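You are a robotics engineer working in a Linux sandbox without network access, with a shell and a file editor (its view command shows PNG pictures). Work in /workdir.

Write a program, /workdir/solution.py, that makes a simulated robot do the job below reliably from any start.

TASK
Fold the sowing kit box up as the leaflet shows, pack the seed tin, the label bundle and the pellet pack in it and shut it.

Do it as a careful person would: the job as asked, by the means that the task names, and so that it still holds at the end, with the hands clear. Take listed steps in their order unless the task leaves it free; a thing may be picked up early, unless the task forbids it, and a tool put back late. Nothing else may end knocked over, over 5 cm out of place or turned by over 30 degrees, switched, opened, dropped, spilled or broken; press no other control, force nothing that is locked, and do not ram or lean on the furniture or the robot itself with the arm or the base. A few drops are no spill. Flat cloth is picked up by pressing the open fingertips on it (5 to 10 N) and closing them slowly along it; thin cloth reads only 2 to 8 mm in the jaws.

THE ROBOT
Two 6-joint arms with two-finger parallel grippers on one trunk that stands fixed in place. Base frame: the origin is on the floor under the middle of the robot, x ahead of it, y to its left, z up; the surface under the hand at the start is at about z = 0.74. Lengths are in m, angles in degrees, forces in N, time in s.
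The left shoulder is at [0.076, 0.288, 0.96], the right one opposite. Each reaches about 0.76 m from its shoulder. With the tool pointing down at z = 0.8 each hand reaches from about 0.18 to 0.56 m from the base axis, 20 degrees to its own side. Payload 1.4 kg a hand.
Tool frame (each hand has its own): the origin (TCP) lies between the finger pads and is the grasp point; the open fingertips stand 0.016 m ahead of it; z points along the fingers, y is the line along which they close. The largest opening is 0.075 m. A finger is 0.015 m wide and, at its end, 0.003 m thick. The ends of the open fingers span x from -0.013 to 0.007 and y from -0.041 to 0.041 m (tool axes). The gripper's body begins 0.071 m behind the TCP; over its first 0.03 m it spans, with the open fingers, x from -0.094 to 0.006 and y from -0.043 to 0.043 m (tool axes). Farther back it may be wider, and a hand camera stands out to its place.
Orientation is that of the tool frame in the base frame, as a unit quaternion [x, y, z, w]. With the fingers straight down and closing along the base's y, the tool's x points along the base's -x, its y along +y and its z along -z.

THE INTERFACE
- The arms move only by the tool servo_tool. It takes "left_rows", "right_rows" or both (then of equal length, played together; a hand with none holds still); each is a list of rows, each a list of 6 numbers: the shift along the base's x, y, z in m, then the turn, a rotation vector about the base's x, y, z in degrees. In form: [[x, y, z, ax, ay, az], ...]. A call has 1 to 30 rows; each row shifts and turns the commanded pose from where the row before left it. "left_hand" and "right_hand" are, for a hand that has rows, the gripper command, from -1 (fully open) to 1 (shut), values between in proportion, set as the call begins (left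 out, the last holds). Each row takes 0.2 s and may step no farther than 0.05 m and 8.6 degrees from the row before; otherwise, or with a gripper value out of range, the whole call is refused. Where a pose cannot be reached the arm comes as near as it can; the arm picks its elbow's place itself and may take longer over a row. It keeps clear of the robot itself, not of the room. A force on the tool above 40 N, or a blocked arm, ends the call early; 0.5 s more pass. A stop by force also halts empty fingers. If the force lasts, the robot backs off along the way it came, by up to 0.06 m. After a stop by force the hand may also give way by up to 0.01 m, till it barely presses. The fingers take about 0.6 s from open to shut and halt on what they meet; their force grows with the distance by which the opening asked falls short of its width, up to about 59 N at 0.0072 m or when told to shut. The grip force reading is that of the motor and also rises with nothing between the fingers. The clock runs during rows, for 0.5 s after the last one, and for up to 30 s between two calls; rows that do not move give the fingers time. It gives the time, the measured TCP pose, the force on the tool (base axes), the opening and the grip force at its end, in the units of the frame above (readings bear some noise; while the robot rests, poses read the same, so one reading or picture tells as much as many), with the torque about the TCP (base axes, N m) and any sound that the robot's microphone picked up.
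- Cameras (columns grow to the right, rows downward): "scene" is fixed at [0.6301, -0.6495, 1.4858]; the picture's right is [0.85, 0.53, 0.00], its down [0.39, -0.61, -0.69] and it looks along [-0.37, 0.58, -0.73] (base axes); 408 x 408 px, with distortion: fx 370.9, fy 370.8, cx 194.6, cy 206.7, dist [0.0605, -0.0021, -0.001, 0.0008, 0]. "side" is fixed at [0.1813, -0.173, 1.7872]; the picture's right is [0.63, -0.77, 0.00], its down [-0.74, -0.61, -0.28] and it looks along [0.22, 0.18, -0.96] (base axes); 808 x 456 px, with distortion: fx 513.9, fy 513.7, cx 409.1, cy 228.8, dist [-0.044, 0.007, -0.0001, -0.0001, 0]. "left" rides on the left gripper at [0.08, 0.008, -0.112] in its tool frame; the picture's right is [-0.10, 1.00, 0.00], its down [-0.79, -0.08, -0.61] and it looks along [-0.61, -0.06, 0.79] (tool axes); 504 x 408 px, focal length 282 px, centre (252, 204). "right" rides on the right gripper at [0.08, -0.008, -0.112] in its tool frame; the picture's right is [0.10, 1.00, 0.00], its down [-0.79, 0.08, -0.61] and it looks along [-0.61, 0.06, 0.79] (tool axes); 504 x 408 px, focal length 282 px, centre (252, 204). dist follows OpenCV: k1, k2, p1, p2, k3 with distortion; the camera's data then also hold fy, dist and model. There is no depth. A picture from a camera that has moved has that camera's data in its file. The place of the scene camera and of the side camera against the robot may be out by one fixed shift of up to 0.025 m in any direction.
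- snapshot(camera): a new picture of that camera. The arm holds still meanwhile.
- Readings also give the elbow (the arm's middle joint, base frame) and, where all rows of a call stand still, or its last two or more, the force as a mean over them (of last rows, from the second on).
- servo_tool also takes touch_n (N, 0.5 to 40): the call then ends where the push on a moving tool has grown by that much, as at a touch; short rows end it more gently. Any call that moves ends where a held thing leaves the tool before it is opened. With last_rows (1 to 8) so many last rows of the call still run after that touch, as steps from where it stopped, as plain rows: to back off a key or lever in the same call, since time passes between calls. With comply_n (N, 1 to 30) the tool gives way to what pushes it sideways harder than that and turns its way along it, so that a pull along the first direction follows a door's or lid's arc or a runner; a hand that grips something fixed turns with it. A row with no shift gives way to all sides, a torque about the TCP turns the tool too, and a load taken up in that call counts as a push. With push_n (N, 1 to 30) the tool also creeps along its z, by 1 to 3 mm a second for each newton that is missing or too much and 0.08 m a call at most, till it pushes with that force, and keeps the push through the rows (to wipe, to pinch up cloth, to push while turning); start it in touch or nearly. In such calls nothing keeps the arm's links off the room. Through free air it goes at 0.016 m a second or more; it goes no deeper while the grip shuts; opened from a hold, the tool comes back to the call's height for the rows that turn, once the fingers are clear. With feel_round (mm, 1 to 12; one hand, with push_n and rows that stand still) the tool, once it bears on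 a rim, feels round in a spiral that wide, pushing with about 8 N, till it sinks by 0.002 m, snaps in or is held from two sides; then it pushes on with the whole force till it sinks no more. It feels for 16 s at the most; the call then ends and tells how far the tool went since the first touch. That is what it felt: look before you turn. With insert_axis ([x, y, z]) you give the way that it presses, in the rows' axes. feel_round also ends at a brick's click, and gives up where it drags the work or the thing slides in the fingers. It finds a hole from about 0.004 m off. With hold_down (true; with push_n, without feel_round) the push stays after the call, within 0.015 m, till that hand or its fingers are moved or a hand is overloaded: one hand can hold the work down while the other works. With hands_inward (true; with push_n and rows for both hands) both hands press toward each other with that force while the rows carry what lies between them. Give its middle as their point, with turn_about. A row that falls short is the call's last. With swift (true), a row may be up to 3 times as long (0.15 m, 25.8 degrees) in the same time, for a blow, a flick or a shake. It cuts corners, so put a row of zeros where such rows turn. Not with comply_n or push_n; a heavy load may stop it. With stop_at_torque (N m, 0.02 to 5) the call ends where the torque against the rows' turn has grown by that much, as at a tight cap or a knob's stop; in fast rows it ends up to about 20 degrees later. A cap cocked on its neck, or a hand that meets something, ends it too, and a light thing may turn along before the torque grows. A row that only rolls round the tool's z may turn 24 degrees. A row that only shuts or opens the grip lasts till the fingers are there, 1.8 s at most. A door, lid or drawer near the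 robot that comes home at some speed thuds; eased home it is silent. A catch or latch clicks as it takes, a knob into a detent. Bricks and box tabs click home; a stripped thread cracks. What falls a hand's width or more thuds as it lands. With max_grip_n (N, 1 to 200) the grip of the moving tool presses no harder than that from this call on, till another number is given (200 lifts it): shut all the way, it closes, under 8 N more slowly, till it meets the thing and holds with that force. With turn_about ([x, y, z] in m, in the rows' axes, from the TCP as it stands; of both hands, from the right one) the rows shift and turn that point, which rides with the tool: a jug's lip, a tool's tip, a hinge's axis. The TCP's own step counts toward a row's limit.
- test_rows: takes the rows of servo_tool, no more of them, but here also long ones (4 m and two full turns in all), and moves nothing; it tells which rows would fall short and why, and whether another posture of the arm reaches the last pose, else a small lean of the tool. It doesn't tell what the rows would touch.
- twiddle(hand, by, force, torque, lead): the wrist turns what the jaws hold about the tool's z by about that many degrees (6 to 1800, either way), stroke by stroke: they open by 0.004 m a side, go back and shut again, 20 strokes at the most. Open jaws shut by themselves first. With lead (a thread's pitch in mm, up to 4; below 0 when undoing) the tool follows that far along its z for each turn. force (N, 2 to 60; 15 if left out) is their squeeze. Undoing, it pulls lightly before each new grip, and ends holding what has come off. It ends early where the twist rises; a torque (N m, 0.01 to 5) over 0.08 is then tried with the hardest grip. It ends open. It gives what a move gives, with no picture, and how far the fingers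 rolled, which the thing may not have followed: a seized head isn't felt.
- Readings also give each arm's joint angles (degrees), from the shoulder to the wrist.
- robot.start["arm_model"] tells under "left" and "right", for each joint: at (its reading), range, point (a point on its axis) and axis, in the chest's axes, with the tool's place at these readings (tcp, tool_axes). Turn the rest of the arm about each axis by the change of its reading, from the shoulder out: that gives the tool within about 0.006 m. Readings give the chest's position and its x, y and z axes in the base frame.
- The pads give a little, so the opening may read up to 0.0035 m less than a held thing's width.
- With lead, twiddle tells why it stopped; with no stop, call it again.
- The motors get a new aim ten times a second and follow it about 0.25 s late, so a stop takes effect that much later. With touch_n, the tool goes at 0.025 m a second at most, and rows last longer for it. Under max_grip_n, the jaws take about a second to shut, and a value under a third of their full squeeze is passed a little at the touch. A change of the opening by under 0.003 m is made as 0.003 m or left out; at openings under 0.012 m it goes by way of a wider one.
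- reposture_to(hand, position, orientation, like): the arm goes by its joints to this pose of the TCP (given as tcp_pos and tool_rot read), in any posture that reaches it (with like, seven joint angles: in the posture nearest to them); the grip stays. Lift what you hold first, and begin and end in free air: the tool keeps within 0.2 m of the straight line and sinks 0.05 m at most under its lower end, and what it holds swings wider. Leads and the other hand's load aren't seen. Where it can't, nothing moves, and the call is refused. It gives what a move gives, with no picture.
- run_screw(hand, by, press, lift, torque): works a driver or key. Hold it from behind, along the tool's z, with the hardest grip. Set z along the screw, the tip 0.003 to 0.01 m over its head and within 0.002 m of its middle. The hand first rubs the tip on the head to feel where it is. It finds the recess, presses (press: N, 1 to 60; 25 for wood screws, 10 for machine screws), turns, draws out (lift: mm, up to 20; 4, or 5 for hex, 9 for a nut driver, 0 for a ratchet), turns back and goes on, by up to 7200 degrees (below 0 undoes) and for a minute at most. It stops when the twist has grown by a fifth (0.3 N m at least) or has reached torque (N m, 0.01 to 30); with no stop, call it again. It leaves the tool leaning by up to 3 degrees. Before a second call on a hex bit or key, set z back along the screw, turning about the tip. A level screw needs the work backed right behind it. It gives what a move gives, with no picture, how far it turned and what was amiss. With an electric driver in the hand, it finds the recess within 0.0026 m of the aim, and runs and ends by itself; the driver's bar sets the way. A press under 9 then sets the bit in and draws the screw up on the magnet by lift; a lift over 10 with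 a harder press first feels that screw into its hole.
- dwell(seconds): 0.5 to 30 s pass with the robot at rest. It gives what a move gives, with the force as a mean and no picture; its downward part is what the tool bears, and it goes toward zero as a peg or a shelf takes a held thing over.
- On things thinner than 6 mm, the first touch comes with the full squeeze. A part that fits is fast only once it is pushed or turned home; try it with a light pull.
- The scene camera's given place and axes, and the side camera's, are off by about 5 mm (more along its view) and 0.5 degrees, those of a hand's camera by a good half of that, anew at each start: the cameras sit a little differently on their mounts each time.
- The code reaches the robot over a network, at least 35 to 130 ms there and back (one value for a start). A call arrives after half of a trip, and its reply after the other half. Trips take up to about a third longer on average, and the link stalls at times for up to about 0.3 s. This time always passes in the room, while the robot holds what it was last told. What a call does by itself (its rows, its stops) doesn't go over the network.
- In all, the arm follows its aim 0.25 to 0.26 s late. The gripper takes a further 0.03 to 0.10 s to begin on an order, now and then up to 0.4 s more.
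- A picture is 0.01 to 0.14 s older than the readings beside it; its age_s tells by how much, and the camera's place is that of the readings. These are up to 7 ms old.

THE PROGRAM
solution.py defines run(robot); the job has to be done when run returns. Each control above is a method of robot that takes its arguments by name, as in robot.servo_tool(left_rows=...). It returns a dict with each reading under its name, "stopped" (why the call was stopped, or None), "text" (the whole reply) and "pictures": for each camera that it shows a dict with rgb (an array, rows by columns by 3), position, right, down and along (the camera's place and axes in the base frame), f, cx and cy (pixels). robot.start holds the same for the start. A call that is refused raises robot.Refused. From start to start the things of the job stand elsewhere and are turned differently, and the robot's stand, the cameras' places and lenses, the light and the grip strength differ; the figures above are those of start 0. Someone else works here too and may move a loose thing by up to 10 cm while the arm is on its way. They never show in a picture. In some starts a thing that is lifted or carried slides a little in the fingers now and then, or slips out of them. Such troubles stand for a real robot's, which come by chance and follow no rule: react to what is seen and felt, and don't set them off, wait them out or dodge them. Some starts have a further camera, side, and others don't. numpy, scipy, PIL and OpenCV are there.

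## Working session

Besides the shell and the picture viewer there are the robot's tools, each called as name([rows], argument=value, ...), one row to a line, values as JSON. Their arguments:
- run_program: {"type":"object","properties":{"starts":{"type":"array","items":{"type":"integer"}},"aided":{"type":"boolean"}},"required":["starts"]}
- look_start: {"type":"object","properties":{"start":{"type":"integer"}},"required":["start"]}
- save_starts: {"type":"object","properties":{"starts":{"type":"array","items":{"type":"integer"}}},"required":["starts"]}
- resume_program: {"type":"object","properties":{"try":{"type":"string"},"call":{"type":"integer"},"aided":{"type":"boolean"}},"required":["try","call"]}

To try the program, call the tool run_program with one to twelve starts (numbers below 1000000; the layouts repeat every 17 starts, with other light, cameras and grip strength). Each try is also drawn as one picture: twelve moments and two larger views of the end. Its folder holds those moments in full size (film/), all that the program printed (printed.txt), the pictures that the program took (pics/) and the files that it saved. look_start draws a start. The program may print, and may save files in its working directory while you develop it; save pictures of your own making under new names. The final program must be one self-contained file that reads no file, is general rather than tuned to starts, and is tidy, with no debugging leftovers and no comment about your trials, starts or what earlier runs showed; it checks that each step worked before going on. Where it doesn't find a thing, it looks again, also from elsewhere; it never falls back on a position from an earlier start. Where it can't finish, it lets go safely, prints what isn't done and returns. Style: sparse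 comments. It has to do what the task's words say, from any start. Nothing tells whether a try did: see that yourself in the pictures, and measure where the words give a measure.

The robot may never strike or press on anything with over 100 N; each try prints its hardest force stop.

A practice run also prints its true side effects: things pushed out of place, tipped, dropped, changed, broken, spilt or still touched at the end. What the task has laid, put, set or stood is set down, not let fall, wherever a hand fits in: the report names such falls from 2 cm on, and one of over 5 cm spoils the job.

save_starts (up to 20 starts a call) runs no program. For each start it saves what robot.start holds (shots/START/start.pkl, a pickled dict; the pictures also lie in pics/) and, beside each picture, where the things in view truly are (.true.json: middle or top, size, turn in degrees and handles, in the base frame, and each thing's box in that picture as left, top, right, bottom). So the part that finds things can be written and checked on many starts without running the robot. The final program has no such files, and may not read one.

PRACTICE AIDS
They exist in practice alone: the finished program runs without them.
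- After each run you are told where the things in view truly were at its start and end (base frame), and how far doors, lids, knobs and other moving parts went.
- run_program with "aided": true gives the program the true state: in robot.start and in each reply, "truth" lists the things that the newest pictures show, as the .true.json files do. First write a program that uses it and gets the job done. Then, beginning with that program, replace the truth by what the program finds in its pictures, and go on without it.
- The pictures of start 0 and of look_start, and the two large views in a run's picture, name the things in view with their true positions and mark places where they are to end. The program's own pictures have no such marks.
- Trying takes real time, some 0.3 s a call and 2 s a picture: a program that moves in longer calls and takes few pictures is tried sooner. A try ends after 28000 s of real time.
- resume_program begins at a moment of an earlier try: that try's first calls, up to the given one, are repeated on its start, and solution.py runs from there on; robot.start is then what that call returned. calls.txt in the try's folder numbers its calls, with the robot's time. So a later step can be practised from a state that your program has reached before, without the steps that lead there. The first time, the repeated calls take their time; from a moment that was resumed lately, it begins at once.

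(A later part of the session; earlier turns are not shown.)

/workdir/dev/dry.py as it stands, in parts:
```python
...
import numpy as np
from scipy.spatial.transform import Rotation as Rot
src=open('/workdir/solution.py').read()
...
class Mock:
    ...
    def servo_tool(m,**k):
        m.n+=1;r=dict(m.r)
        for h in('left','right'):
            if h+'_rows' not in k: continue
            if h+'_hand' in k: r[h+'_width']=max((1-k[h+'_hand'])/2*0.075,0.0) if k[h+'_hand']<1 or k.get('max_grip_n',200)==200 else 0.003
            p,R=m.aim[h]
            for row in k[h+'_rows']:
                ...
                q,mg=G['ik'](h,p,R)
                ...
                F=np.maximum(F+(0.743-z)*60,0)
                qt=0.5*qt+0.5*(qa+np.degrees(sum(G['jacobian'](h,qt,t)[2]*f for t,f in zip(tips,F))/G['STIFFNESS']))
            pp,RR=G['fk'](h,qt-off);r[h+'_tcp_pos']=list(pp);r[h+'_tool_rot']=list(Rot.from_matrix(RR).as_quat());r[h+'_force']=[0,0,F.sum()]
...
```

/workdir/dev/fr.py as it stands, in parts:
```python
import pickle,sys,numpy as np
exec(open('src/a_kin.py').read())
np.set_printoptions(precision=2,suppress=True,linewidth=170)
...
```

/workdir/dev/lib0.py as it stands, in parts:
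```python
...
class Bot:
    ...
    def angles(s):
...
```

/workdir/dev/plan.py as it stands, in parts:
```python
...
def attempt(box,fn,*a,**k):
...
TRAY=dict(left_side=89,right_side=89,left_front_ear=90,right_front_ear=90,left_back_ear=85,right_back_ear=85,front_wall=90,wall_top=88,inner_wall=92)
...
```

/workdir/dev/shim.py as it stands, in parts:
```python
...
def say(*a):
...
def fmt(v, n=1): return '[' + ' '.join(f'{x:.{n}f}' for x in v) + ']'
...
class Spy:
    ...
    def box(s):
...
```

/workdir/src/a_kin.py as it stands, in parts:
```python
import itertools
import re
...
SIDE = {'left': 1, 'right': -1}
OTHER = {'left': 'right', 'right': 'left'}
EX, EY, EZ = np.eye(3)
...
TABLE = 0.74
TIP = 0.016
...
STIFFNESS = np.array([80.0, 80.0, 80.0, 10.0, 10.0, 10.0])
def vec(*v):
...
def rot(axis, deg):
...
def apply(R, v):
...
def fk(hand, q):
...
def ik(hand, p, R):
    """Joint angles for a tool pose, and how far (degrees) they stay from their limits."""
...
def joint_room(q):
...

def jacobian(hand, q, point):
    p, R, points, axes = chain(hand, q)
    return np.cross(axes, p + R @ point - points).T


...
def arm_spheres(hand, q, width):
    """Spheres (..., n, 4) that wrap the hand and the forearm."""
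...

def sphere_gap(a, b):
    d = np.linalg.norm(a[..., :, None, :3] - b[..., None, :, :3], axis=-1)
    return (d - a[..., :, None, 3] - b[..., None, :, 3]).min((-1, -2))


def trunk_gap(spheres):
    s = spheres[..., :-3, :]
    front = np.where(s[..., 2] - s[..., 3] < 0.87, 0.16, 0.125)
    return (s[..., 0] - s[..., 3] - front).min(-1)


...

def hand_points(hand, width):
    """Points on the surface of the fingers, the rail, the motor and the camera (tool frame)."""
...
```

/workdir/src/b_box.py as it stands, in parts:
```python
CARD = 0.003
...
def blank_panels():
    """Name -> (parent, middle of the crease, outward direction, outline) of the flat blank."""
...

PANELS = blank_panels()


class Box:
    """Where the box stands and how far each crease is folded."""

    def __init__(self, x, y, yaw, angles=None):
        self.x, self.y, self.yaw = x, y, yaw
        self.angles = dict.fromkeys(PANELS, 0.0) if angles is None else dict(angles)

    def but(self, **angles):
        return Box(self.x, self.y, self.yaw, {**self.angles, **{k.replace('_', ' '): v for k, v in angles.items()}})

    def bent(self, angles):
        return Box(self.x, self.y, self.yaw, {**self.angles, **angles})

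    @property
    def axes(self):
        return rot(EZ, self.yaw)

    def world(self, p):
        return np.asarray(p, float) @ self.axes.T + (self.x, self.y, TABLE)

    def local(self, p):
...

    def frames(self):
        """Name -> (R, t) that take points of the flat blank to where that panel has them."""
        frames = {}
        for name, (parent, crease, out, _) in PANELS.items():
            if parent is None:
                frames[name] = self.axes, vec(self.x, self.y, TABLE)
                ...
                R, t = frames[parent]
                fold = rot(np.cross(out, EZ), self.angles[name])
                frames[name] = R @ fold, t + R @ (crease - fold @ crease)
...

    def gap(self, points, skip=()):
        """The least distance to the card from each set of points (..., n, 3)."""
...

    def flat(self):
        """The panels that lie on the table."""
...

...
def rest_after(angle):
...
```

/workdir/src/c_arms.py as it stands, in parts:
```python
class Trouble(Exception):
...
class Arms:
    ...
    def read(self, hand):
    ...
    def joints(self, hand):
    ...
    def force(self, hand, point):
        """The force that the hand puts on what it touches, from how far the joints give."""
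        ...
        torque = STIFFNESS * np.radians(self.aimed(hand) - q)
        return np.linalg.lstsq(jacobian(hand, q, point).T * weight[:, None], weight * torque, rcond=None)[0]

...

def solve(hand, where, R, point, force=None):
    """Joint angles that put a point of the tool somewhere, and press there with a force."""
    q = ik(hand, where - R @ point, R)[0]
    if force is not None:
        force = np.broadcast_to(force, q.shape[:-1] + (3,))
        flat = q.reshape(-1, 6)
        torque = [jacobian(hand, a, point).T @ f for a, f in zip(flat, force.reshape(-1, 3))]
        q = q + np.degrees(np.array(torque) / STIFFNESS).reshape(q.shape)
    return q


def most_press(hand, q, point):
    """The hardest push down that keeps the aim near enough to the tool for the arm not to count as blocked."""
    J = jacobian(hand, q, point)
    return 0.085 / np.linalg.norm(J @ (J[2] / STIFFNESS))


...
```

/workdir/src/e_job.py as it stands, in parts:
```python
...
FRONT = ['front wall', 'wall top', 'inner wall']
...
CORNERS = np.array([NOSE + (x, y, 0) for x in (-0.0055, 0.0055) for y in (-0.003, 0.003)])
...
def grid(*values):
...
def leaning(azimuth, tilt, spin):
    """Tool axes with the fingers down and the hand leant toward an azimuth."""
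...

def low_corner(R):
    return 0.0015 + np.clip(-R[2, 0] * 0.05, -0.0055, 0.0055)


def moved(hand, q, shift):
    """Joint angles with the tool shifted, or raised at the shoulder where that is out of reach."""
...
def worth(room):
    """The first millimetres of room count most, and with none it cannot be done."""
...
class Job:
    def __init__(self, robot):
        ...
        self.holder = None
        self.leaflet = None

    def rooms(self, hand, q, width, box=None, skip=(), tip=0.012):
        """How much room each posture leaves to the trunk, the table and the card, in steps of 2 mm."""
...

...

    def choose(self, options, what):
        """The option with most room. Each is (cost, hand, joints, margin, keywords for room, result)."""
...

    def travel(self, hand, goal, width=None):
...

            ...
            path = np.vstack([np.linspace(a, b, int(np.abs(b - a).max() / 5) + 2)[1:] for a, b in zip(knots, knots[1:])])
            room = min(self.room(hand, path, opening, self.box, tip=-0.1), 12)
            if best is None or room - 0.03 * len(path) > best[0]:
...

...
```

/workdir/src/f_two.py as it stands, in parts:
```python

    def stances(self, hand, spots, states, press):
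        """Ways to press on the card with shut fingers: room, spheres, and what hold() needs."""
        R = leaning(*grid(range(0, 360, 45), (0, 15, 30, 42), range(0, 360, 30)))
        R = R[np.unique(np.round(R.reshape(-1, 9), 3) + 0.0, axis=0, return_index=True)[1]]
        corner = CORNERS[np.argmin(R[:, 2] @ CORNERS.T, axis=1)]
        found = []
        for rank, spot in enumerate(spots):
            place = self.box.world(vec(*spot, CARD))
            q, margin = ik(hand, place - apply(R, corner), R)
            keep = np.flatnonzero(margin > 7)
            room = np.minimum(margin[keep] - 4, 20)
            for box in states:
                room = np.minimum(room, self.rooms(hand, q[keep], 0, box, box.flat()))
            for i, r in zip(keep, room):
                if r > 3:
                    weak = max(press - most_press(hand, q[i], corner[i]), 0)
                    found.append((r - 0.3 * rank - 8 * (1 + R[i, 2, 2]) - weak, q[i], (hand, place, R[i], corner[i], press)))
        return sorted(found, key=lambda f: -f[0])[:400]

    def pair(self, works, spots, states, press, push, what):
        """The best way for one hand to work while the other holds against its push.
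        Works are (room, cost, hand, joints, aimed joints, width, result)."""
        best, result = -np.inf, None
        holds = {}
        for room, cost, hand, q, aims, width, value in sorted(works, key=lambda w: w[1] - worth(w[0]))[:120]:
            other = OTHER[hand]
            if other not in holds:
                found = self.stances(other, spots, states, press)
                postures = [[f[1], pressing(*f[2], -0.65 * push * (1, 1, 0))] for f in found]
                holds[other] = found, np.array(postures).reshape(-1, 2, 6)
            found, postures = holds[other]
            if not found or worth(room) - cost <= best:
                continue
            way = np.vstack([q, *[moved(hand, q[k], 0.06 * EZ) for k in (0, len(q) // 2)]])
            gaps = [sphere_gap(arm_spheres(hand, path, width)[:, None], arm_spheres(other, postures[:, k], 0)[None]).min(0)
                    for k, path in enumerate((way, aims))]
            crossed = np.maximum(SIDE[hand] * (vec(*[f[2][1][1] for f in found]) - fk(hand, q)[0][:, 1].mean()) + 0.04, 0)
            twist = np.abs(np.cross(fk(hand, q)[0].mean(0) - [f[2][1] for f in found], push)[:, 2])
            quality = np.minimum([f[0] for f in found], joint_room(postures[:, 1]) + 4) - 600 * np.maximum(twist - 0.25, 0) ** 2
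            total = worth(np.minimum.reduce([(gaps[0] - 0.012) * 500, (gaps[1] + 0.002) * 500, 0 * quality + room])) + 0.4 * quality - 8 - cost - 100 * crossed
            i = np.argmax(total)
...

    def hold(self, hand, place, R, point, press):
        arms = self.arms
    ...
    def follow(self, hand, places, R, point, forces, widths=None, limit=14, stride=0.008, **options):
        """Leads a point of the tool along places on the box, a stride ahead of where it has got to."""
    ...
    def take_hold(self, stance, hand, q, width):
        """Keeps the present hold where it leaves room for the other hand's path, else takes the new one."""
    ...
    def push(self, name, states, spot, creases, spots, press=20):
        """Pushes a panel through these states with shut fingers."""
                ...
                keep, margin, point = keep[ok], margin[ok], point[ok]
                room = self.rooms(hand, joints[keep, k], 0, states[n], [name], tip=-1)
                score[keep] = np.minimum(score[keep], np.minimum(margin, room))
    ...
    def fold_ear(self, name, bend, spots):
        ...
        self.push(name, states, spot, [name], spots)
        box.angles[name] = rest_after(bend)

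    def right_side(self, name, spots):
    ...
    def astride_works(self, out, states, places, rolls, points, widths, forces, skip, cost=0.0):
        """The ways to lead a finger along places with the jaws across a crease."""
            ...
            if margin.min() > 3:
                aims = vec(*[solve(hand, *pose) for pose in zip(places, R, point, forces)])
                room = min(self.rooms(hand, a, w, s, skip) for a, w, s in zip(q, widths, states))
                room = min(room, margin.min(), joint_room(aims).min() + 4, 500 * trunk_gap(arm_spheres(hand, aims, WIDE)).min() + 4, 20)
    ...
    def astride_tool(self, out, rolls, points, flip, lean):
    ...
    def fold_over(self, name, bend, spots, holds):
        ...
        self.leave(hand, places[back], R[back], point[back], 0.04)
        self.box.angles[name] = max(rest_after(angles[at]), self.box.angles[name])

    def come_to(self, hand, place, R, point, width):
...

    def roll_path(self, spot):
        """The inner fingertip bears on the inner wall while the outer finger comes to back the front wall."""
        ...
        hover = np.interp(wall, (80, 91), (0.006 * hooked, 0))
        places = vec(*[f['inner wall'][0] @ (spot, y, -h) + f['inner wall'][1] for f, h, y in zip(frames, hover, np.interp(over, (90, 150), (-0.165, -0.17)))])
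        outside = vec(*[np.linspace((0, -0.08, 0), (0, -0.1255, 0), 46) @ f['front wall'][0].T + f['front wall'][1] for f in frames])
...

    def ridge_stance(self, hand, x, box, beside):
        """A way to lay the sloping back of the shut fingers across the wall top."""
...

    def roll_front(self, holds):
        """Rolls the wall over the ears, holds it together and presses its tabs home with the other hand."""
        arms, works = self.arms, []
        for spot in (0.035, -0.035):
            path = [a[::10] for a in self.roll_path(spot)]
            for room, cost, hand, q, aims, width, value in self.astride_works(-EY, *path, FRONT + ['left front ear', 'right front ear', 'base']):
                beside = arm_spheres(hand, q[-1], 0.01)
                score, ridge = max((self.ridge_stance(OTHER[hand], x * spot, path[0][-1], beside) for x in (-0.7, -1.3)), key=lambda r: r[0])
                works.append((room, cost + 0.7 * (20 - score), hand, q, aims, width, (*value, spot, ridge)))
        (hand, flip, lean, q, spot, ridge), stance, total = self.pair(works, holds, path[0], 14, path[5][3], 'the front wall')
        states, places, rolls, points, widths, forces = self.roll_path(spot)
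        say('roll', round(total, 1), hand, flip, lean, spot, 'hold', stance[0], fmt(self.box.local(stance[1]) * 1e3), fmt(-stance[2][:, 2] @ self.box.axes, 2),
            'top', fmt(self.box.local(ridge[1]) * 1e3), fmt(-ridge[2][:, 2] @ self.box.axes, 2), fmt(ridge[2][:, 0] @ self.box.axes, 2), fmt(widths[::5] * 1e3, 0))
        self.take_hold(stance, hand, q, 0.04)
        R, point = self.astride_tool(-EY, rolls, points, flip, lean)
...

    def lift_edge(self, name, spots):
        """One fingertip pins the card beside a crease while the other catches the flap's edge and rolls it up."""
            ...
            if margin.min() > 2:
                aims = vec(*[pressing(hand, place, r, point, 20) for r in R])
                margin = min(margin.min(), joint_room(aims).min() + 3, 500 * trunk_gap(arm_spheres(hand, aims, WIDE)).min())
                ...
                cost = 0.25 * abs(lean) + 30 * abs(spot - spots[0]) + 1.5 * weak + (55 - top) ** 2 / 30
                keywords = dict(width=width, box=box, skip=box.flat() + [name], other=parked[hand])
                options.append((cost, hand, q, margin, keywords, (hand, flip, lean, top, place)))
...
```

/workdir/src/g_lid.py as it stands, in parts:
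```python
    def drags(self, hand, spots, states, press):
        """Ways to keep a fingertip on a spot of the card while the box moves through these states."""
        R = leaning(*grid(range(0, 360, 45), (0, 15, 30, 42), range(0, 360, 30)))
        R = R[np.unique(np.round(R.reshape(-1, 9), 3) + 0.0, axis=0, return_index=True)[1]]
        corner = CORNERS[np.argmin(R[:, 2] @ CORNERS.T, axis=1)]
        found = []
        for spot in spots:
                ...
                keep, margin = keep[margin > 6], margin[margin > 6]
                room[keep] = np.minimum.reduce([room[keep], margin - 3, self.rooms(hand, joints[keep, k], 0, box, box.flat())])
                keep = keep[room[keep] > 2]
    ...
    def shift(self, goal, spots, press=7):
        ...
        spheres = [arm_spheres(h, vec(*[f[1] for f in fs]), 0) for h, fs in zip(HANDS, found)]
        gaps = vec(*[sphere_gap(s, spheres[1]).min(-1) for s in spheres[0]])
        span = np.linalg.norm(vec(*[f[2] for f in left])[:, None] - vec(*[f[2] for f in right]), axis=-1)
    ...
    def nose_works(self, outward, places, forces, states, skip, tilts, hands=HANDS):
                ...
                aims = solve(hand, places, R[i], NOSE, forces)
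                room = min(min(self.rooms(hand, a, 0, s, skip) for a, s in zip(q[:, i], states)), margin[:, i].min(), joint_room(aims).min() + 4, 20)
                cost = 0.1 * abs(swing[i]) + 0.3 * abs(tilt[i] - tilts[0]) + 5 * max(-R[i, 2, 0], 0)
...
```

View /workdir/pics/m.png

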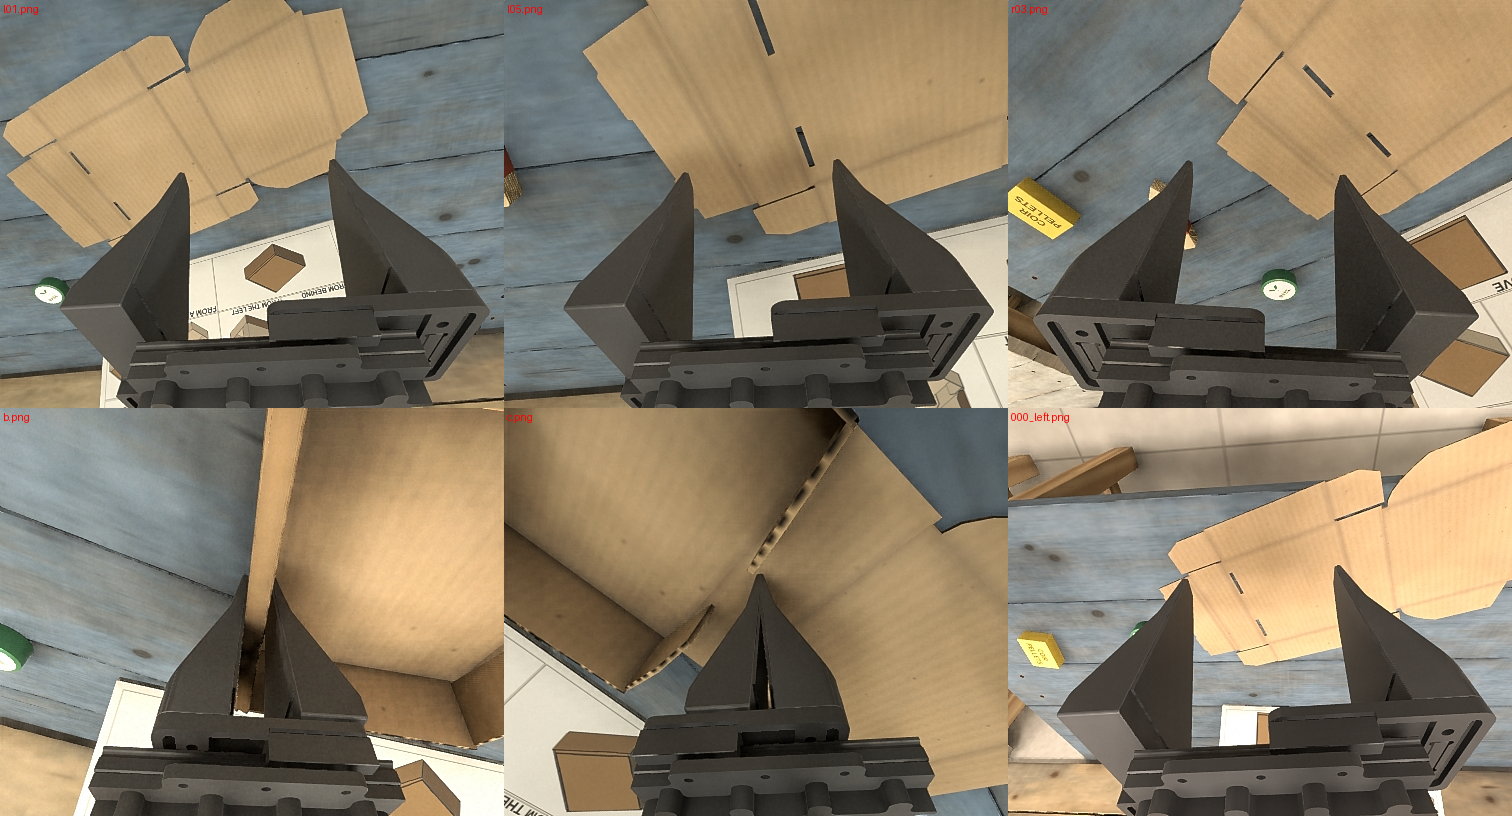

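```bash
cd /workdir && cp -r src /tmp/src_ctx7 && python - <<'E'
import re
def sub(f,a,b,n=1):
    s=open(f).read(); assert a in s,(f,a); open(f,'w').write(s.replace(a,b) if n==0 else s.replace(a,b,n))
def between(f,a,b,new):
    s=open(f).read(); i=s.index(a); j=s.index(b,i) if b else len(s); open(f,'w').write(s[:i]+new+s[j:])
between('src/b_box.py',"    def gap(self, points, skip=()):","    def flat(self):",'''    def slabs(self, skip=()):
        return [(R, t, *EXTENTS[name]) for name, (R, t) in self.frames().items() if name not in skip]

''')
sub('src/b_box.py',"PANELS = blank_panels()\n",'''PANELS = blank_panels()
EXTENTS = {name: (np.r_[panel[3].min(0), 0], np.r_[panel[3].max(0), CARD]) for name, panel in PANELS.items()}


def slab_gap(points, slabs, far=0.016):
    """The least distance, up to `far`, from each set of points (..., n, 3) to slabs (axes, origin, low and high corner)."""
    flat = points.reshape(-1, 3)
    least = np.full(len(flat), far)
    bounds = [(R @ (low + high) / 2 + t, np.abs(R) @ (high - low) / 2 + far) for R, t, low, high in slabs]
    near = np.flatnonzero(flat[:, 2] < max((middle[2] + half[2] for middle, half in bounds), default=0))
    x, y, z = flat[near].T.copy()
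    for (R, t, low, high), (middle, half) in zip(slabs, bounds):
        i = near[(np.abs(x - middle[0]) < half[0]) & (np.abs(y - middle[1]) < half[1]) & (np.abs(z - middle[2]) < half[2])]
        p = (flat[i] - t) @ R
        least[i] = np.minimum(least[i], np.linalg.norm(np.maximum(np.maximum(low - p, p - high), 0), axis=1))
    return least.reshape(points.shape[:-1]).min(-1)


def raised(states):
    """The slabs of all panels that are off the table in any of these states."""
    return list({np.round(slab[0], 2).tobytes() + slab[2].tobytes(): slab for s in states for slab in s.slabs(s.flat())}.values())
''')
sub('src/b_box.py',"    def frames(self):\n        \"\"\"Name -> (R, t) that take points of the flat blank to where that panel has them.\"\"\"\n        frames = {}\n","    @functools.cache\n    def frames(self):\n        \"\"\"Name -> (R, t) that take points of the flat blank to where that panel has them.\"\"\"\n        frames = {}\n")
sub('src/b_box.py',"    @functools.cache\n    def frames","    def frames")
sub('src/b_box.py',"        frames = {}\n        for name, (parent, crease, out, _) in PANELS.items():\n            if parent is None:","        frames = self.placed\n        for name, (parent, crease, out, _) in PANELS.items():\n            if name in frames:\n                break\n            if parent is None:")
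sub('src/b_box.py',"        self.angles = dict.fromkeys(PANELS, 0.0) if angles is None else dict(angles)\n","        self.angles = dict.fromkeys(PANELS, 0.0) if angles is None else dict(angles)\n        self.placed = {}\n")
sub('src/b_box.py',"fold = rot(np.cross(out, EZ), self.angles[name])","fold = rot((out[1], -out[0], 0), self.angles[name])")
between('src/a_kin.py',"def sphere_gap","def trunk_gap",'''def sphere_gap(a, b):
    """The gap between each set of spheres in a (..., n, 4) and each in b (..., m, 4)."""
    first, second = a.reshape(-1, 4), b.reshape(-1, 4)
    gaps = cdist(first[:, :3], second[:, :3]) - first[:, 3:]
    gaps = gaps.reshape(-1, a.shape[-2], len(second)).min(1) - second[:, 3]
    return gaps.reshape(a.shape[:-2] + b.shape[:-1]).min(-1)


''')
sub('src/a_kin.py',"from scipy.spatial.transform","from scipy.spatial.distance import cdist\nfrom scipy.spatial.transform")
sub('src/a_kin.py',"import itertools","import functools\nimport itertools")
sub('src/a_kin.py',"def hand_points(hand, width):","@functools.lru_cache(maxsize=None)\ndef hand_points(hand, width):")
sub('src/a_kin.py','''    return np.cross(axes, p + R @ point - points).T''','''    return np.cross(axes, (p + apply(R, point))[..., None, :] - points)''')
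sub('src/a_kin.py','''def jacobian(hand, q, point):
''','''def jacobian(hand, q, point):
    """How a point of the tool moves with each joint, (..., 6, 3)."""
''')
sub('src/c_arms.py',"jacobian(hand, q, point).T * weight","jacobian(hand, q, point) * weight")
between('src/c_arms.py',"def solve(",None,'''def solve(hand, where, R, point, force=None):
    """Joint angles that put a point of the tool somewhere, and press there with a force."""
    q = ik(hand, where - apply(R, point), R)[0]
    return q if force is None else q + np.degrees(apply(jacobian(hand, q, point), force) / STIFFNESS)


def most_press(hand, q, point):
    """The hardest push down that keeps the aim near enough to the tool for the arm not to count as blocked."""
    J = jacobian(hand, q, point)
    return 0.085 / np.linalg.norm((J * (J[..., 2] / STIFFNESS)[..., None]).sum(-2), axis=-1)


def pressing(hand, where, R, point, press, push=0):
    press = np.minimum(press, most_press(hand, solve(hand, where, R, point), point))
    return solve(hand, where, R, point, push - press[..., None] * EZ)
''')
sub('dev/dry.py',"G['jacobian'](h,qt,t)[2]*f","G['jacobian'](h,qt,t)[:,2]*f")
between('src/e_job.py',"    def rooms(self","    def choose(",'''    def rooms(self, hand, q, width, slabs=(), tip=0.012):
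        """How much room each posture leaves to the trunk, the table, the leaflet and the things, in steps of 2 mm."""
        p, R = fk(hand, q)
        spheres = arm_spheres(hand, q, width)
        gap = np.minimum(trunk_gap(spheres), (spheres[..., 18:, 2] - spheres[..., 18:, 3]).min(-1) - TABLE)
        shape = hand_points(hand, round(width, 3))
        shape = shape[shape[:, 2] < TIP - tip]
        points = p[..., None, :] + shape @ np.swapaxes(R, -1, -2)
        gap = np.minimum(gap, ((points[..., 2] - TABLE) / np.clip((TIP - shape[:, 2]) / 0.1, 0.12, 1)).min(-1))
        gap = np.minimum(gap, self.leaflet.gap(spheres))
        slabs = list(slabs) + [item.slab() for item in self.items.values()]
        return 500 * np.minimum(gap, 3 * (slab_gap(points, slabs) - 0.002))

    def room(self, hand, q, width, slabs=(), other=None, tip=0.012):
        other = self.arms.spheres(OTHER[hand]) if other is None else other
        return min(self.rooms(hand, q, width, slabs, tip).min(), 500 * sphere_gap(arm_spheres(hand, q, width), other).min())

''')
sub('src/e_job.py',"        self.leaflet = None\n","        self.leaflet = None\n        self.items = {}\n")
sub('src/e_job.py',"opening, self.box, tip","opening, self.box.slabs(), tip",0)
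between('src/f_two.py',"    def stances(self","    def hold(self",'''    def stances(self, hand, spots, states, press):
        """Ways to press on the card with shut fingers, the best first: quality, joints, place, axes and corner."""
        places = self.box.world(np.c_[spots, np.full(len(spots), CARD)])
        q, margin = ik(hand, places[:, None] - apply(UPRIGHT, LOWEST), UPRIGHT)
        spot, i = np.nonzero(margin > 7)
        q = q[spot, i]
        room = np.minimum(np.minimum(margin[spot, i] - 4, 20), self.rooms(hand, q, 0, raised(states)))
        quality = room - 0.3 * spot - 8 * (1 + UPRIGHT[i, 2, 2]) - np.maximum(press - most_press(hand, q, LOWEST[i]), 0)
        best = np.argsort(np.where(room > 3, -quality, np.inf))[:min((room > 3).sum(), 300)]
        return quality[best], q[best], places[spot[best]], UPRIGHT[i[best]], LOWEST[i[best]]

    def pair(self, works, spots, states, press, push, what):
        """The best way for one hand to work while the other holds against its push.
        Works are (room, cost, hand, joints, aimed joints, width, result)."""
        best, result, holds = -np.inf, None, {}
        for room, cost, hand, q, aims, width, value in sorted(works, key=lambda w: w[1] - worth(w[0]))[:120]:
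            other = OTHER[hand]
            if worth(room) - cost <= best:
                break
            if other not in holds:
                quality, joints, *stance = self.stances(other, spots, states, press)
                aimed = pressing(other, *stance, press, -0.65 * push * (1, 1, 0))
                holds[other] = np.minimum(quality, joint_room(aimed) + 4), arm_spheres(other, joints, 0), arm_spheres(other, aimed, 0), stance
            quality, spheres, aimed, (places, R, corners) = holds[other]
            middle = fk(hand, q)[0].mean(0)
            twist = np.abs(np.cross(middle - places, push)[:, 2])
            crossed = np.maximum(SIDE[hand] * (places[:, 1] - middle[1]) + 0.04, 0)
            merit = 0.4 * quality - 240 * np.maximum(twist - 0.25, 0) ** 2 - 100 * crossed - 8 - cost
            k = np.flatnonzero(worth(room) + merit > best)
            if len(k):
                way = np.vstack([q, *[moved(hand, q[n], 0.06 * EZ) for n in (0, len(q) // 2)]])
                gap = np.minimum(sphere_gap(arm_spheres(hand, way, width), spheres[k]).min(0) - 0.012,
                                 sphere_gap(arm_spheres(hand, aims, width), aimed[k]).min(0) + 0.002)
                total = worth(np.minimum(500 * gap, room)) + merit[k]
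                if total.max() > best:
                    best, i = total.max(), k[np.argmax(total)]
                    result = value, (other, places[i], R[i], corners[i], press), best
        if result is None:
            raise Trouble(f'no way to reach {what} with both hands')
        return result

''')
sub('src/e_job.py',"def low_corner(R):",'''def upright_axes():
    R = leaning(*grid(range(0, 360, 45), (0, 15, 30, 42), range(0, 360, 30)))
    return R[np.unique(np.round(R.reshape(-1, 9), 3) + 0.0, axis=0, return_index=True)[1]]


UPRIGHT = upright_axes()
LOWEST = CORNERS[np.argmin(UPRIGHT[:, 2] @ CORNERS.T, axis=1)]


def low_corner(R):''')
sub('src/f_two.py',"self.rooms(hand, joints[keep, k], 0, states[n], [name], tip=-1)","self.rooms(hand, joints[keep, k], 0, states[n].slabs([name]), tip=-1)")
sub('src/f_two.py',"vec(*[solve(hand, *pose) for pose in zip(places, R, point, forces)])","solve(hand, places, R, point, forces)")
sub('src/f_two.py',"self.rooms(hand, a, w, s, skip) for a, w, s in zip(q, widths, states)","self.rooms(hand, a, w, s.slabs(skip)) for a, w, s in zip(q, widths, states)")
sub('src/f_two.py',"vec(*[pressing(hand, place, r, point, 20) for r in R])","pressing(hand, place, R, point, 20)")
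sub('src/f_two.py',"dict(width=width, box=box, skip=box.flat() + [name], other=parked[hand])","dict(width=width, slabs=box.slabs(box.flat() + [name]), other=parked[hand])")
sub('src/f_two.py',"        box.angles[name] = rest_after(bend)\n","        self.box = box.bent({name: rest_after(bend)})\n")
sub('src/f_two.py',"        self.box.angles[name] = max(rest_after(angles[at]), self.box.angles[name])\n","        self.box = self.box.bent({name: max(rest_after(angles[at]), self.box.angles[name])})\n")
sub('src/g_lid.py',"self.rooms(hand, a, 0, s, skip)","self.rooms(hand, a, 0, s.slabs(skip))")
sub('src/g_lid.py',"self.rooms(hand, joints[keep, k], 0, box, box.flat())","self.rooms(hand, joints[keep, k], 0, raised([box]))")
sub('src/g_lid.py',"vec(*[sphere_gap(s, spheres[1]).min(-1) for s in spheres[0]])","np.min([sphere_gap(spheres[0][:, k], spheres[1][:, k]) for k in range(4)], axis=0)")
between('src/g_lid.py',"        R = leaning(*grid(range(0, 360, 45), (0, 15, 30, 42)","        found = []","        R, corner = UPRIGHT, LOWEST\n")
between('src/f_two.py',"    def ridge_stance","    def lift_edge",'''    def roll_front(self, holds):
        """Rolls the wall over the ears and rocks it, lightly held, till its tabs drop into their slots."""
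        arms = self.arms
        states, places, rolls, points, widths, forces = whole = self.roll_path()
        path = [a[::10] for a in whole]
        works = [(w[0], 4 * w[1], *w[2:]) for w in self.astride_works(-EY, *path, FRONT + ['left front ear', 'right front ear', 'base'])]
        (hand, flip, lean, q), stance, total = self.pair(works, holds, path[0], 14, path[5][3], 'the front wall')
        say('roll', round(total, 1), hand, flip, lean, 'hold', stance[0], fmt(self.box.local(stance[1]) * 1e3), fmt(-stance[2][:, 2] @ self.box.axes, 2))
        self.take_hold(stance, hand, q, 0.04)
        R, point = self.astride_tool(-EY, rolls, points, flip, lean)
        self.come_to(hand, places[0] - 0.014 * self.box.axes[:, 1] + 0.004 * EZ, R[0], point[0], widths[0])
        self.follow(hand, places, R, point, forces, widths, limit=20, max_grip_n=22)

''')
sub('src/f_two.py',"def roll_path(self, spot):","def roll_path(self):")
sub('src/f_two.py',"@ (spot, y, -h)","@ (0, y, -h)")
E
cat > dev/feas.py <<'E'
import sys;sys.path.insert(0,'dev')
from plan import *
import re
def S(s):
    m=re.search(r'score (-?[\d.]+)',s); return ' NO' if 'NO' in s else (f'{float(m.group(1)):3.0f}' if m else s.split('lift')[-1].split()[-5][:1]+''.join(s.split()[-6:-4]))
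def ops(b):
    sides=b.but(left_side=88,right_side=88,inner_wall=16,left_front_ear=-22,left_back_ear=-22,right_front_ear=-22,right_back_ear=-22)
    ears=sides.but(left_front_ear=80,right_front_ear=80,left_back_ear=80,right_back_ear=80)
    tray=b.but(**TRAY);inner=[(0,0.04),(0.03,0.04),(-0.03,0.04),(0,0.1)];H=[(0,-0.015),(0,-0.03),(0,0),(0.02,-0.02),(-0.02,-0.02)]
    o={}
    for n,s in (('left',-1),('right',1)):
        o['l'+n[0]]=b,'lift_edge',n+' side',[0,0.03,-0.03]
        o['S'+n[0]]=b.bent({n+' side':18,'right side':88} if s<0 else {n+' side':18,'left side':88}),'fold_over',n+' side',168,[0,0.03,-0.03],[(s*x,y) for y in (0.03,-0.03,0.06,-0.06,0.1,-0.1) for x in (-0.01,-0.04)]
    o['li']=sides.but(inner_wall=0),'lift_edge','inner wall',[0,0.02,-0.02]
    for n in ('left','right'):
        o['F'+n[0]]=sides,'fold_ear',n+' front ear',155,[(0,0.06),(0,0.1),(0,0.15),(0,0.2)]
        o['B'+n[0]]=sides,'fold_ear',n+' back ear',155,[(0,-0.1),(0,-0.15)]
        o['r'+n[0]]=ears.bent({n+' side':78}),'right_side',n+' side',inner+[(0,0.15),(0,-0.1)]
    o['up']=ears,'raise_front',inner
    o['ro']=ears.but(front_wall=45,wall_top=5,inner_wall=22),'roll_front',inner
    for n,s in (('left',-1),('right',1)):
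        o['w'+n[0]]=tray,'lift_edge',n+' lid wing',[-s*0.013,s*0.012]
        o['W'+n[0]]=tray.bent({n+' lid wing':18}),'fold_over',n+' lid wing',176,[-s*0.013,s*0.012],[(s*x,y) for y in (0.135,0.16,0.11) for x in (-0.06,-0.035,0)]
    o['lf']=tray,'lift_edge','lid flap',[0,0.02,-0.02]
    wings=tray.but(left_lid_wing=100,right_lid_wing=100)
    o['FL']=wings.but(lid_flap=18),'fold_over','lid flap',120,[0,0.03,-0.03],[(0,0.14),(0,0.16),(0,0.11)]
    o['ll']=wings.but(lid_flap=60),'lift_lid',H
    o['rb']=wings.but(lid_flap=60,back_wall=7,lid=14),'raise_back',H
    return o
def row(pose,keys=None,leaflet=((0.75,0.0),(0.75,0.42))):
    out=[]
    for k,(b,fn,*a) in ops(Box(*pose)).items():
        if keys and k not in keys: continue
        s=attempt(b,fn,*a,leaflet=leaflet)
        m=re.search(r'score (-?[\d.]+)',s);w=re.search(r'lift .* (left|right) (-?1) (-?\d+) (\d+)',s)
        out.append(k+':'+('--' if 'NO' in s else f'{float(m.group(1)):.0f}' if m else f'{w.group(1)[0]}{w.group(3)}/{w.group(4)}'))
    return ' '.join(out)
if __name__=='__main__':
    import cProfile,pstats
    p=cProfile.Profile();p.enable();print(row((0.4,0.09,10)));p.disable();pstats.Stats(p).sort_stats('tottime').print_stats(8)
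E
export OMP_NUM_THREADS=1 OPENBLAS_NUM_THREADS=1; time python dev/feas.py | cut -c1-200
```

```text
ll:18 Sl:17 lr:l10/48 Sr:15 li:l-20/48 Fl:14 Bl:12 rl:17 Fr:9 Br:15 rr:16 up:19 ro:13 wl:l10/48 Wl:8 wr:l0/48 Wr:16 lf:l0/48 FL:13 rb:6
         4206196 function calls (4206132 primitive calls) in 6.387 seconds

   Ordered by: internal time
   List reduced from 301 to 8 due to restriction <8>

   ncalls  tottime  percall  cumtime  percall filename:lineno(function)
     4010    1.002    0.000    1.263    0.000 src:214(slab_gap)
    92866    0.676    0.000    1.152    0.000 src:46(rot)
    11149    0.496    0.000    1.642    0.000 src:65(chain)
      294    0.392    0.001    0.594    0.002 src:641(touching)
    82059    0.342    0.000    0.342    0.000 {method 'reduce' of 'numpy.ufunc' objects}
      304    0.236    0.001    0.236    0.001 {built-in method scipy.spatial._distance_pybind.cdist_euclidean}
     4010    0.227    0.000    3.195    0.001 src:495(rooms)
     4149    0.179    0.000    0.357    0.000 src:85(ik)


real	0m6.990s
user	0m6.686s
sys	0m0.199s
```

```bash
cd /workdir && sed -i "s/o\['ll'\]=wings/o['li2']=wings/" dev/feas.py && cat > /tmp/f2.py <<'E'
import sys;sys.path.insert(0,'dev')
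from feas import *
from multiprocessing import Pool
P=eval(sys.argv[1]);keys=sys.argv[2].split(',') if len(sys.argv)>2 else None
def f(p): return f'{p} '+row(p,keys)
with Pool(2) as pool:
    for r in pool.imap(f,P): print(r,flush=True)
E
export OMP_NUM_THREADS=1 OPENBLAS_NUM_THREADS=1; python /tmp/f2.py "[(x,y,a) for x in (0.35,0.39,0.43,0.47) for y in (-0.06,0.02,0.1,0.18) for a in (0,)]+[(x,y,a) for x in (0.39,0.43) for y in (-0.06,0.02,0.1,0.18) for a in (-15,15)]"
```

```text
(0.35, -0.06, 0) ll:-- Sl:12 lr:r0/48 Sr:15 li:r0/48 Fl:4 Bl:8 rl:16 Fr:15 Br:15 rr:18 up:19 ro:19 wl:l20/42 Wl:13 wr:l0/48 Wr:18 lf:l0/48 FL:18 li2:17 rb:7
(0.35, 0.02, 0) ll:-- Sl:9 lr:l10/48 Sr:14 li:r-10/42 Fl:6 Bl:8 rl:16 Fr:15 Br:15 rr:17 up:19 ro:19 wl:l20/48 Wl:13 wr:l0/48 Wr:18 lf:l0/48 FL:17 li2:18 rb:7
(0.35, 0.1, 0) ll:-- Sl:10 lr:l0/48 Sr:15 li:l0/48 Fl:7 Bl:8 rl:16 Fr:14 Br:16 rr:17 up:19 ro:19 wl:l-30/48 Wl:8 wr:l0/48 Wr:15 lf:l0/48 FL:14 li2:19 rb:7
(0.35, 0.18, 0) ll:l30/48 Sl:11 lr:l0/48 Sr:15 li:l0/48 Fl:7 Bl:8 rl:14 Fr:12 Br:16 rr:16 up:19 ro:6 wl:l-20/48 Wl:-- wr:l0/48 Wr:-- lf:l0/48 FL:-- li2:19 rb:7
(0.39, -0.06, 0) ll:r10/42 Sl:17 lr:r-20/48 Sr:14 li:r-10/48 Fl:13 Bl:12 rl:17 Fr:15 Br:13 rr:16 up:19 ro:19 wl:l0/42 Wl:14 wr:l0/48 Wr:18 lf:l10/48 FL:18 li2:16 rb:7
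(0.39, 0.02, 0) ll:l-10/42 Sl:16 lr:l20/48 Sr:12 li:r-20/48 Fl:11 Bl:13 rl:18 Fr:14 Br:15 rr:16 up:19 ro:19 wl:l0/42 Wl:12 wr:l0/48 Wr:18 lf:l0/48 FL:16 li2:18 rb:7
(0.39, 0.1, 0) ll:l0/42 Sl:14 lr:l10/48 Sr:14 li:l-10/48 Fl:13 Bl:14 rl:18 Fr:12 Br:16 rr:16 up:19 ro:13 wl:l-10/42 Wl:7 wr:l0/48 Wr:15 lf:l0/48 FL:12 li2:19 rb:7
(0.39, 0.18, 0) ll:l0/42 Sl:15 lr:l0/48 Sr:15 li:l0/48 Fl:13 Bl:13 rl:16 Fr:10 Br:14 rr:15 up:18 ro:1 wl:l0/42 Wl:-- wr:l0/48 Wr:-- lf:l0/48 FL:-- li2:19 rb:6
(0.43, -0.06, 0) ll:r30/42 Sl:17 lr:r0/55 Sr:11 li:r-10/48 Fl:14 Bl:13 rl:18 Fr:13 Br:12 rr:13 up:19 ro:19 wl:l-20/42 Wl:14 wr:l0/55 Wr:17 lf:l10/48 FL:17 li2:16 rb:7
(0.43, 0.02, 0) ll:l-30/42 Sl:17 lr:l10/55 Sr:7 li:r-20/48 Fl:15 Bl:15 rl:18 Fr:11 Br:13 rr:11 up:19 ro:18 wl:l0/42 Wl:12 wr:l0/48 Wr:17 lf:l0/48 FL:16 li2:18 rb:7
(0.43, 0.1, 0) ll:l-20/42 Sl:14 lr:l0/55 Sr:12 li:l-20/48 Fl:13 Bl:16 rl:18 Fr:10 Br:14 rr:13 up:19 ro:7 wl:l0/42 Wl:6 wr:l0/48 Wr:15 lf:l0/48 FL:9 li2:18 rb:7
(0.43, 0.18, 0) ll:l-20/42 Sl:14 lr:l0/48 Sr:12 li:l0/48 Fl:13 Bl:15 rl:17 Fr:7 Br:11 rr:12 up:16 ro:-5 wl:l20/42 Wl:-- wr:l0/48 Wr:-- lf:l0/48 FL:-- li2:16 rb:6
(0.47, -0.06, 0) ll:r20/42 Sl:17 lr:r-30/48 Sr:-- li:r-10/48 Fl:15 Bl:15 rl:18 Fr:11 Br:9 rr:11 up:19 ro:19 wl:l-20/42 Wl:12 wr:l10/55 Wr:-- lf:l10/48 FL:16 li2:16 rb:7
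(0.47, 0.02, 0) ll:l-30/48 Sl:17 lr:-- Sr:-- li:r-20/42 Fl:15 Bl:15 rl:18 Fr:11 Br:12 rr:8 up:19 ro:12 wl:l-30/42 Wl:9 wr:l0/55 Wr:-- lf:l0/48 FL:13 li2:16 rb:7
(0.47, 0.1, 0) ll:l-20/42 Sl:15 lr:l20/55 Sr:-- li:l-20/55 Fl:13 Bl:15 rl:18 Fr:8 Br:10 rr:8 up:17 ro:3 wl:-- Wl:5 wr:l0/55 Wr:-- lf:l0/48 FL:8 li2:18 rb:7
(0.47, 0.18, 0) ll:l-20/42 Sl:14 lr:l10/55 Sr:-- li:l-10/48 Fl:13 Bl:13 rl:17 Fr:-2 Br:8 rr:8 up:15 ro:-8 wl:-- Wl:-- wr:l0/55 Wr:-- lf:l0/48 FL:-- li2:12 rb:4
(0.39, -0.06, -15) ll:r10/42 Sl:16 lr:r-10/48 Sr:15 li:r-10/42 Fl:7 Bl:16 rl:18 Fr:15 Br:10 rr:17 up:19 ro:19 wl:l-30/42 Wl:17 wr:l0/55 Wr:-- lf:l0/48 FL:18 li2:17 rb:7
(0.39, -0.06, 15) ll:l-10/42 Sl:16 lr:r0/55 Sr:12 li:r0/48 Fl:16 Bl:8 rl:16 Fr:14 Br:15 rr:16 up:19 ro:19 wl:l10/48 Wl:8 wr:l0/48 Wr:18 lf:l0/42 FL:18 li2:12 rb:3
(0.39, 0.02, -15) ll:r10/42 Sl:15 lr:r-20/48 Sr:14 li:l-20/55 Fl:8 Bl:16 rl:18 Fr:15 Br:14 rr:16 up:19 ro:19 wl:l20/42 Wl:14 wr:l0/55 Wr:5 lf:l0/48 FL:16 li2:18 rb:7
(0.39, 0.02, 15) ll:l-10/42 Sl:16 lr:l10/48 Sr:14 li:r-10/48 Fl:16 Bl:8 rl:18 Fr:11 Br:15 rr:17 up:19 ro:19 wl:l20/48 Wl:6 wr:l0/48 Wr:18 lf:l0/48 FL:16 li2:15 rb:3
(0.39, 0.1, -15) ll:l-20/42 Sl:17 lr:l0/48 Sr:12 li:l0/48 Fl:10 Bl:17 rl:18 Fr:15 Br:14 rr:16 up:19 ro:18 wl:l20/42 Wl:7 wr:l0/48 Wr:13 lf:l0/48 FL:11 li2:18 rb:7
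(0.39, 0.1, 15) ll:l-10/48 Sl:16 lr:l0/48 Sr:15 li:l-20/48 Fl:15 Bl:7 rl:16 Fr:8 Br:15 rr:17 up:19 ro:12 wl:l20/48 Wl:5 wr:l0/48 Wr:16 lf:l0/48 FL:13 li2:18 rb:2
(0.39, 0.18, -15) ll:l0/42 Sl:16 lr:l0/48 Sr:13 li:l0/48 Fl:10 Bl:16 rl:15 Fr:13 Br:13 rr:15 up:19 ro:7 wl:l20/42 Wl:-- wr:l-10/48 Wr:-- lf:l0/48 FL:-- li2:16 rb:6
(0.39, 0.18, 15) ll:l0/42 Sl:16 lr:l0/48 Sr:15 li:l0/48 Fl:14 Bl:7 rl:17 Fr:3 Br:15 rr:16 up:16 ro:1 wl:l20/55 Wl:-- wr:l0/48 Wr:13 lf:l0/48 FL:-- li2:18 rb:2
(0.43, -0.06, -15) ll:r20/42 Sl:16 lr:r-20/48 Sr:14 li:r-20/48 Fl:11 Bl:16 rl:18 Fr:15 Br:6 rr:15 up:19 ro:19 wl:-- Wl:15 wr:-- Wr:-- lf:l10/48 FL:16 li2:16 rb:7
(0.43, -0.06, 15) ll:l-20/42 Sl:16 lr:l30/48 Sr:11 li:r0/48 Fl:16 Bl:13 rl:18 Fr:10 Br:14 rr:14 up:19 ro:19 wl:l0/42 Wl:9 wr:l0/48 Wr:18 lf:l10/42 FL:18 li2:15 rb:8
(0.43, 0.02, -15) ll:r20/42 Sl:16 lr:r-30/48 Sr:12 li:l-20/55 Fl:12 Bl:16 rl:18 Fr:15 Br:9 rr:15 up:19 ro:19 wl:-- Wl:12 wr:-- Wr:-- lf:l0/48 FL:14 li2:18 rb:7
(0.43, 0.02, 15) ll:l-20/42 Sl:16 lr:l20/48 Sr:13 li:r-10/48 Fl:16 Bl:12 rl:18 Fr:8 Br:15 rr:15 up:19 ro:15 wl:l0/42 Wl:10 wr:l0/48 Wr:18 lf:l0/48 FL:16 li2:17 rb:8
(0.43, 0.1, -15) ll:r30/48 Sl:17 lr:l0/55 Sr:11 li:l-10/48 Fl:13 Bl:17 rl:18 Fr:14 Br:10 rr:12 up:19 ro:10 wl:l20/42 Wl:6 wr:l0/55 Wr:-- lf:l0/48 FL:-- li2:16 rb:7
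(0.43, 0.1, 15) ll:l-20/42 Sl:16 lr:l20/48 Sr:14 li:l-30/48 Fl:15 Bl:11 rl:18 Fr:4 Br:15 rr:14 up:17 ro:7 wl:l0/42 Wl:6 wr:l0/48 Wr:16 lf:l0/48 FL:11 li2:18 rb:8
(0.43, 0.18, -15) ll:l0/42 Sl:17 lr:l0/55 Sr:-- li:l0/48 Fl:13 Bl:15 rl:16 Fr:12 Br:10 rr:10 up:18 ro:-3 wl:l20/42 Wl:-- wr:l-10/48 Wr:-- lf:l10/48 FL:-- li2:12 rb:-1
(0.43, 0.18, 15) ll:l-20/42 Sl:14 lr:l10/48 Sr:14 li:l-10/48 Fl:14 Bl:10 rl:18 Fr:-37 Br:13 rr:12 up:15 ro:-2 wl:l0/42 Wl:-- wr:l0/48 Wr:11 lf:l0/48 FL:-- li2:16 rb:7
```

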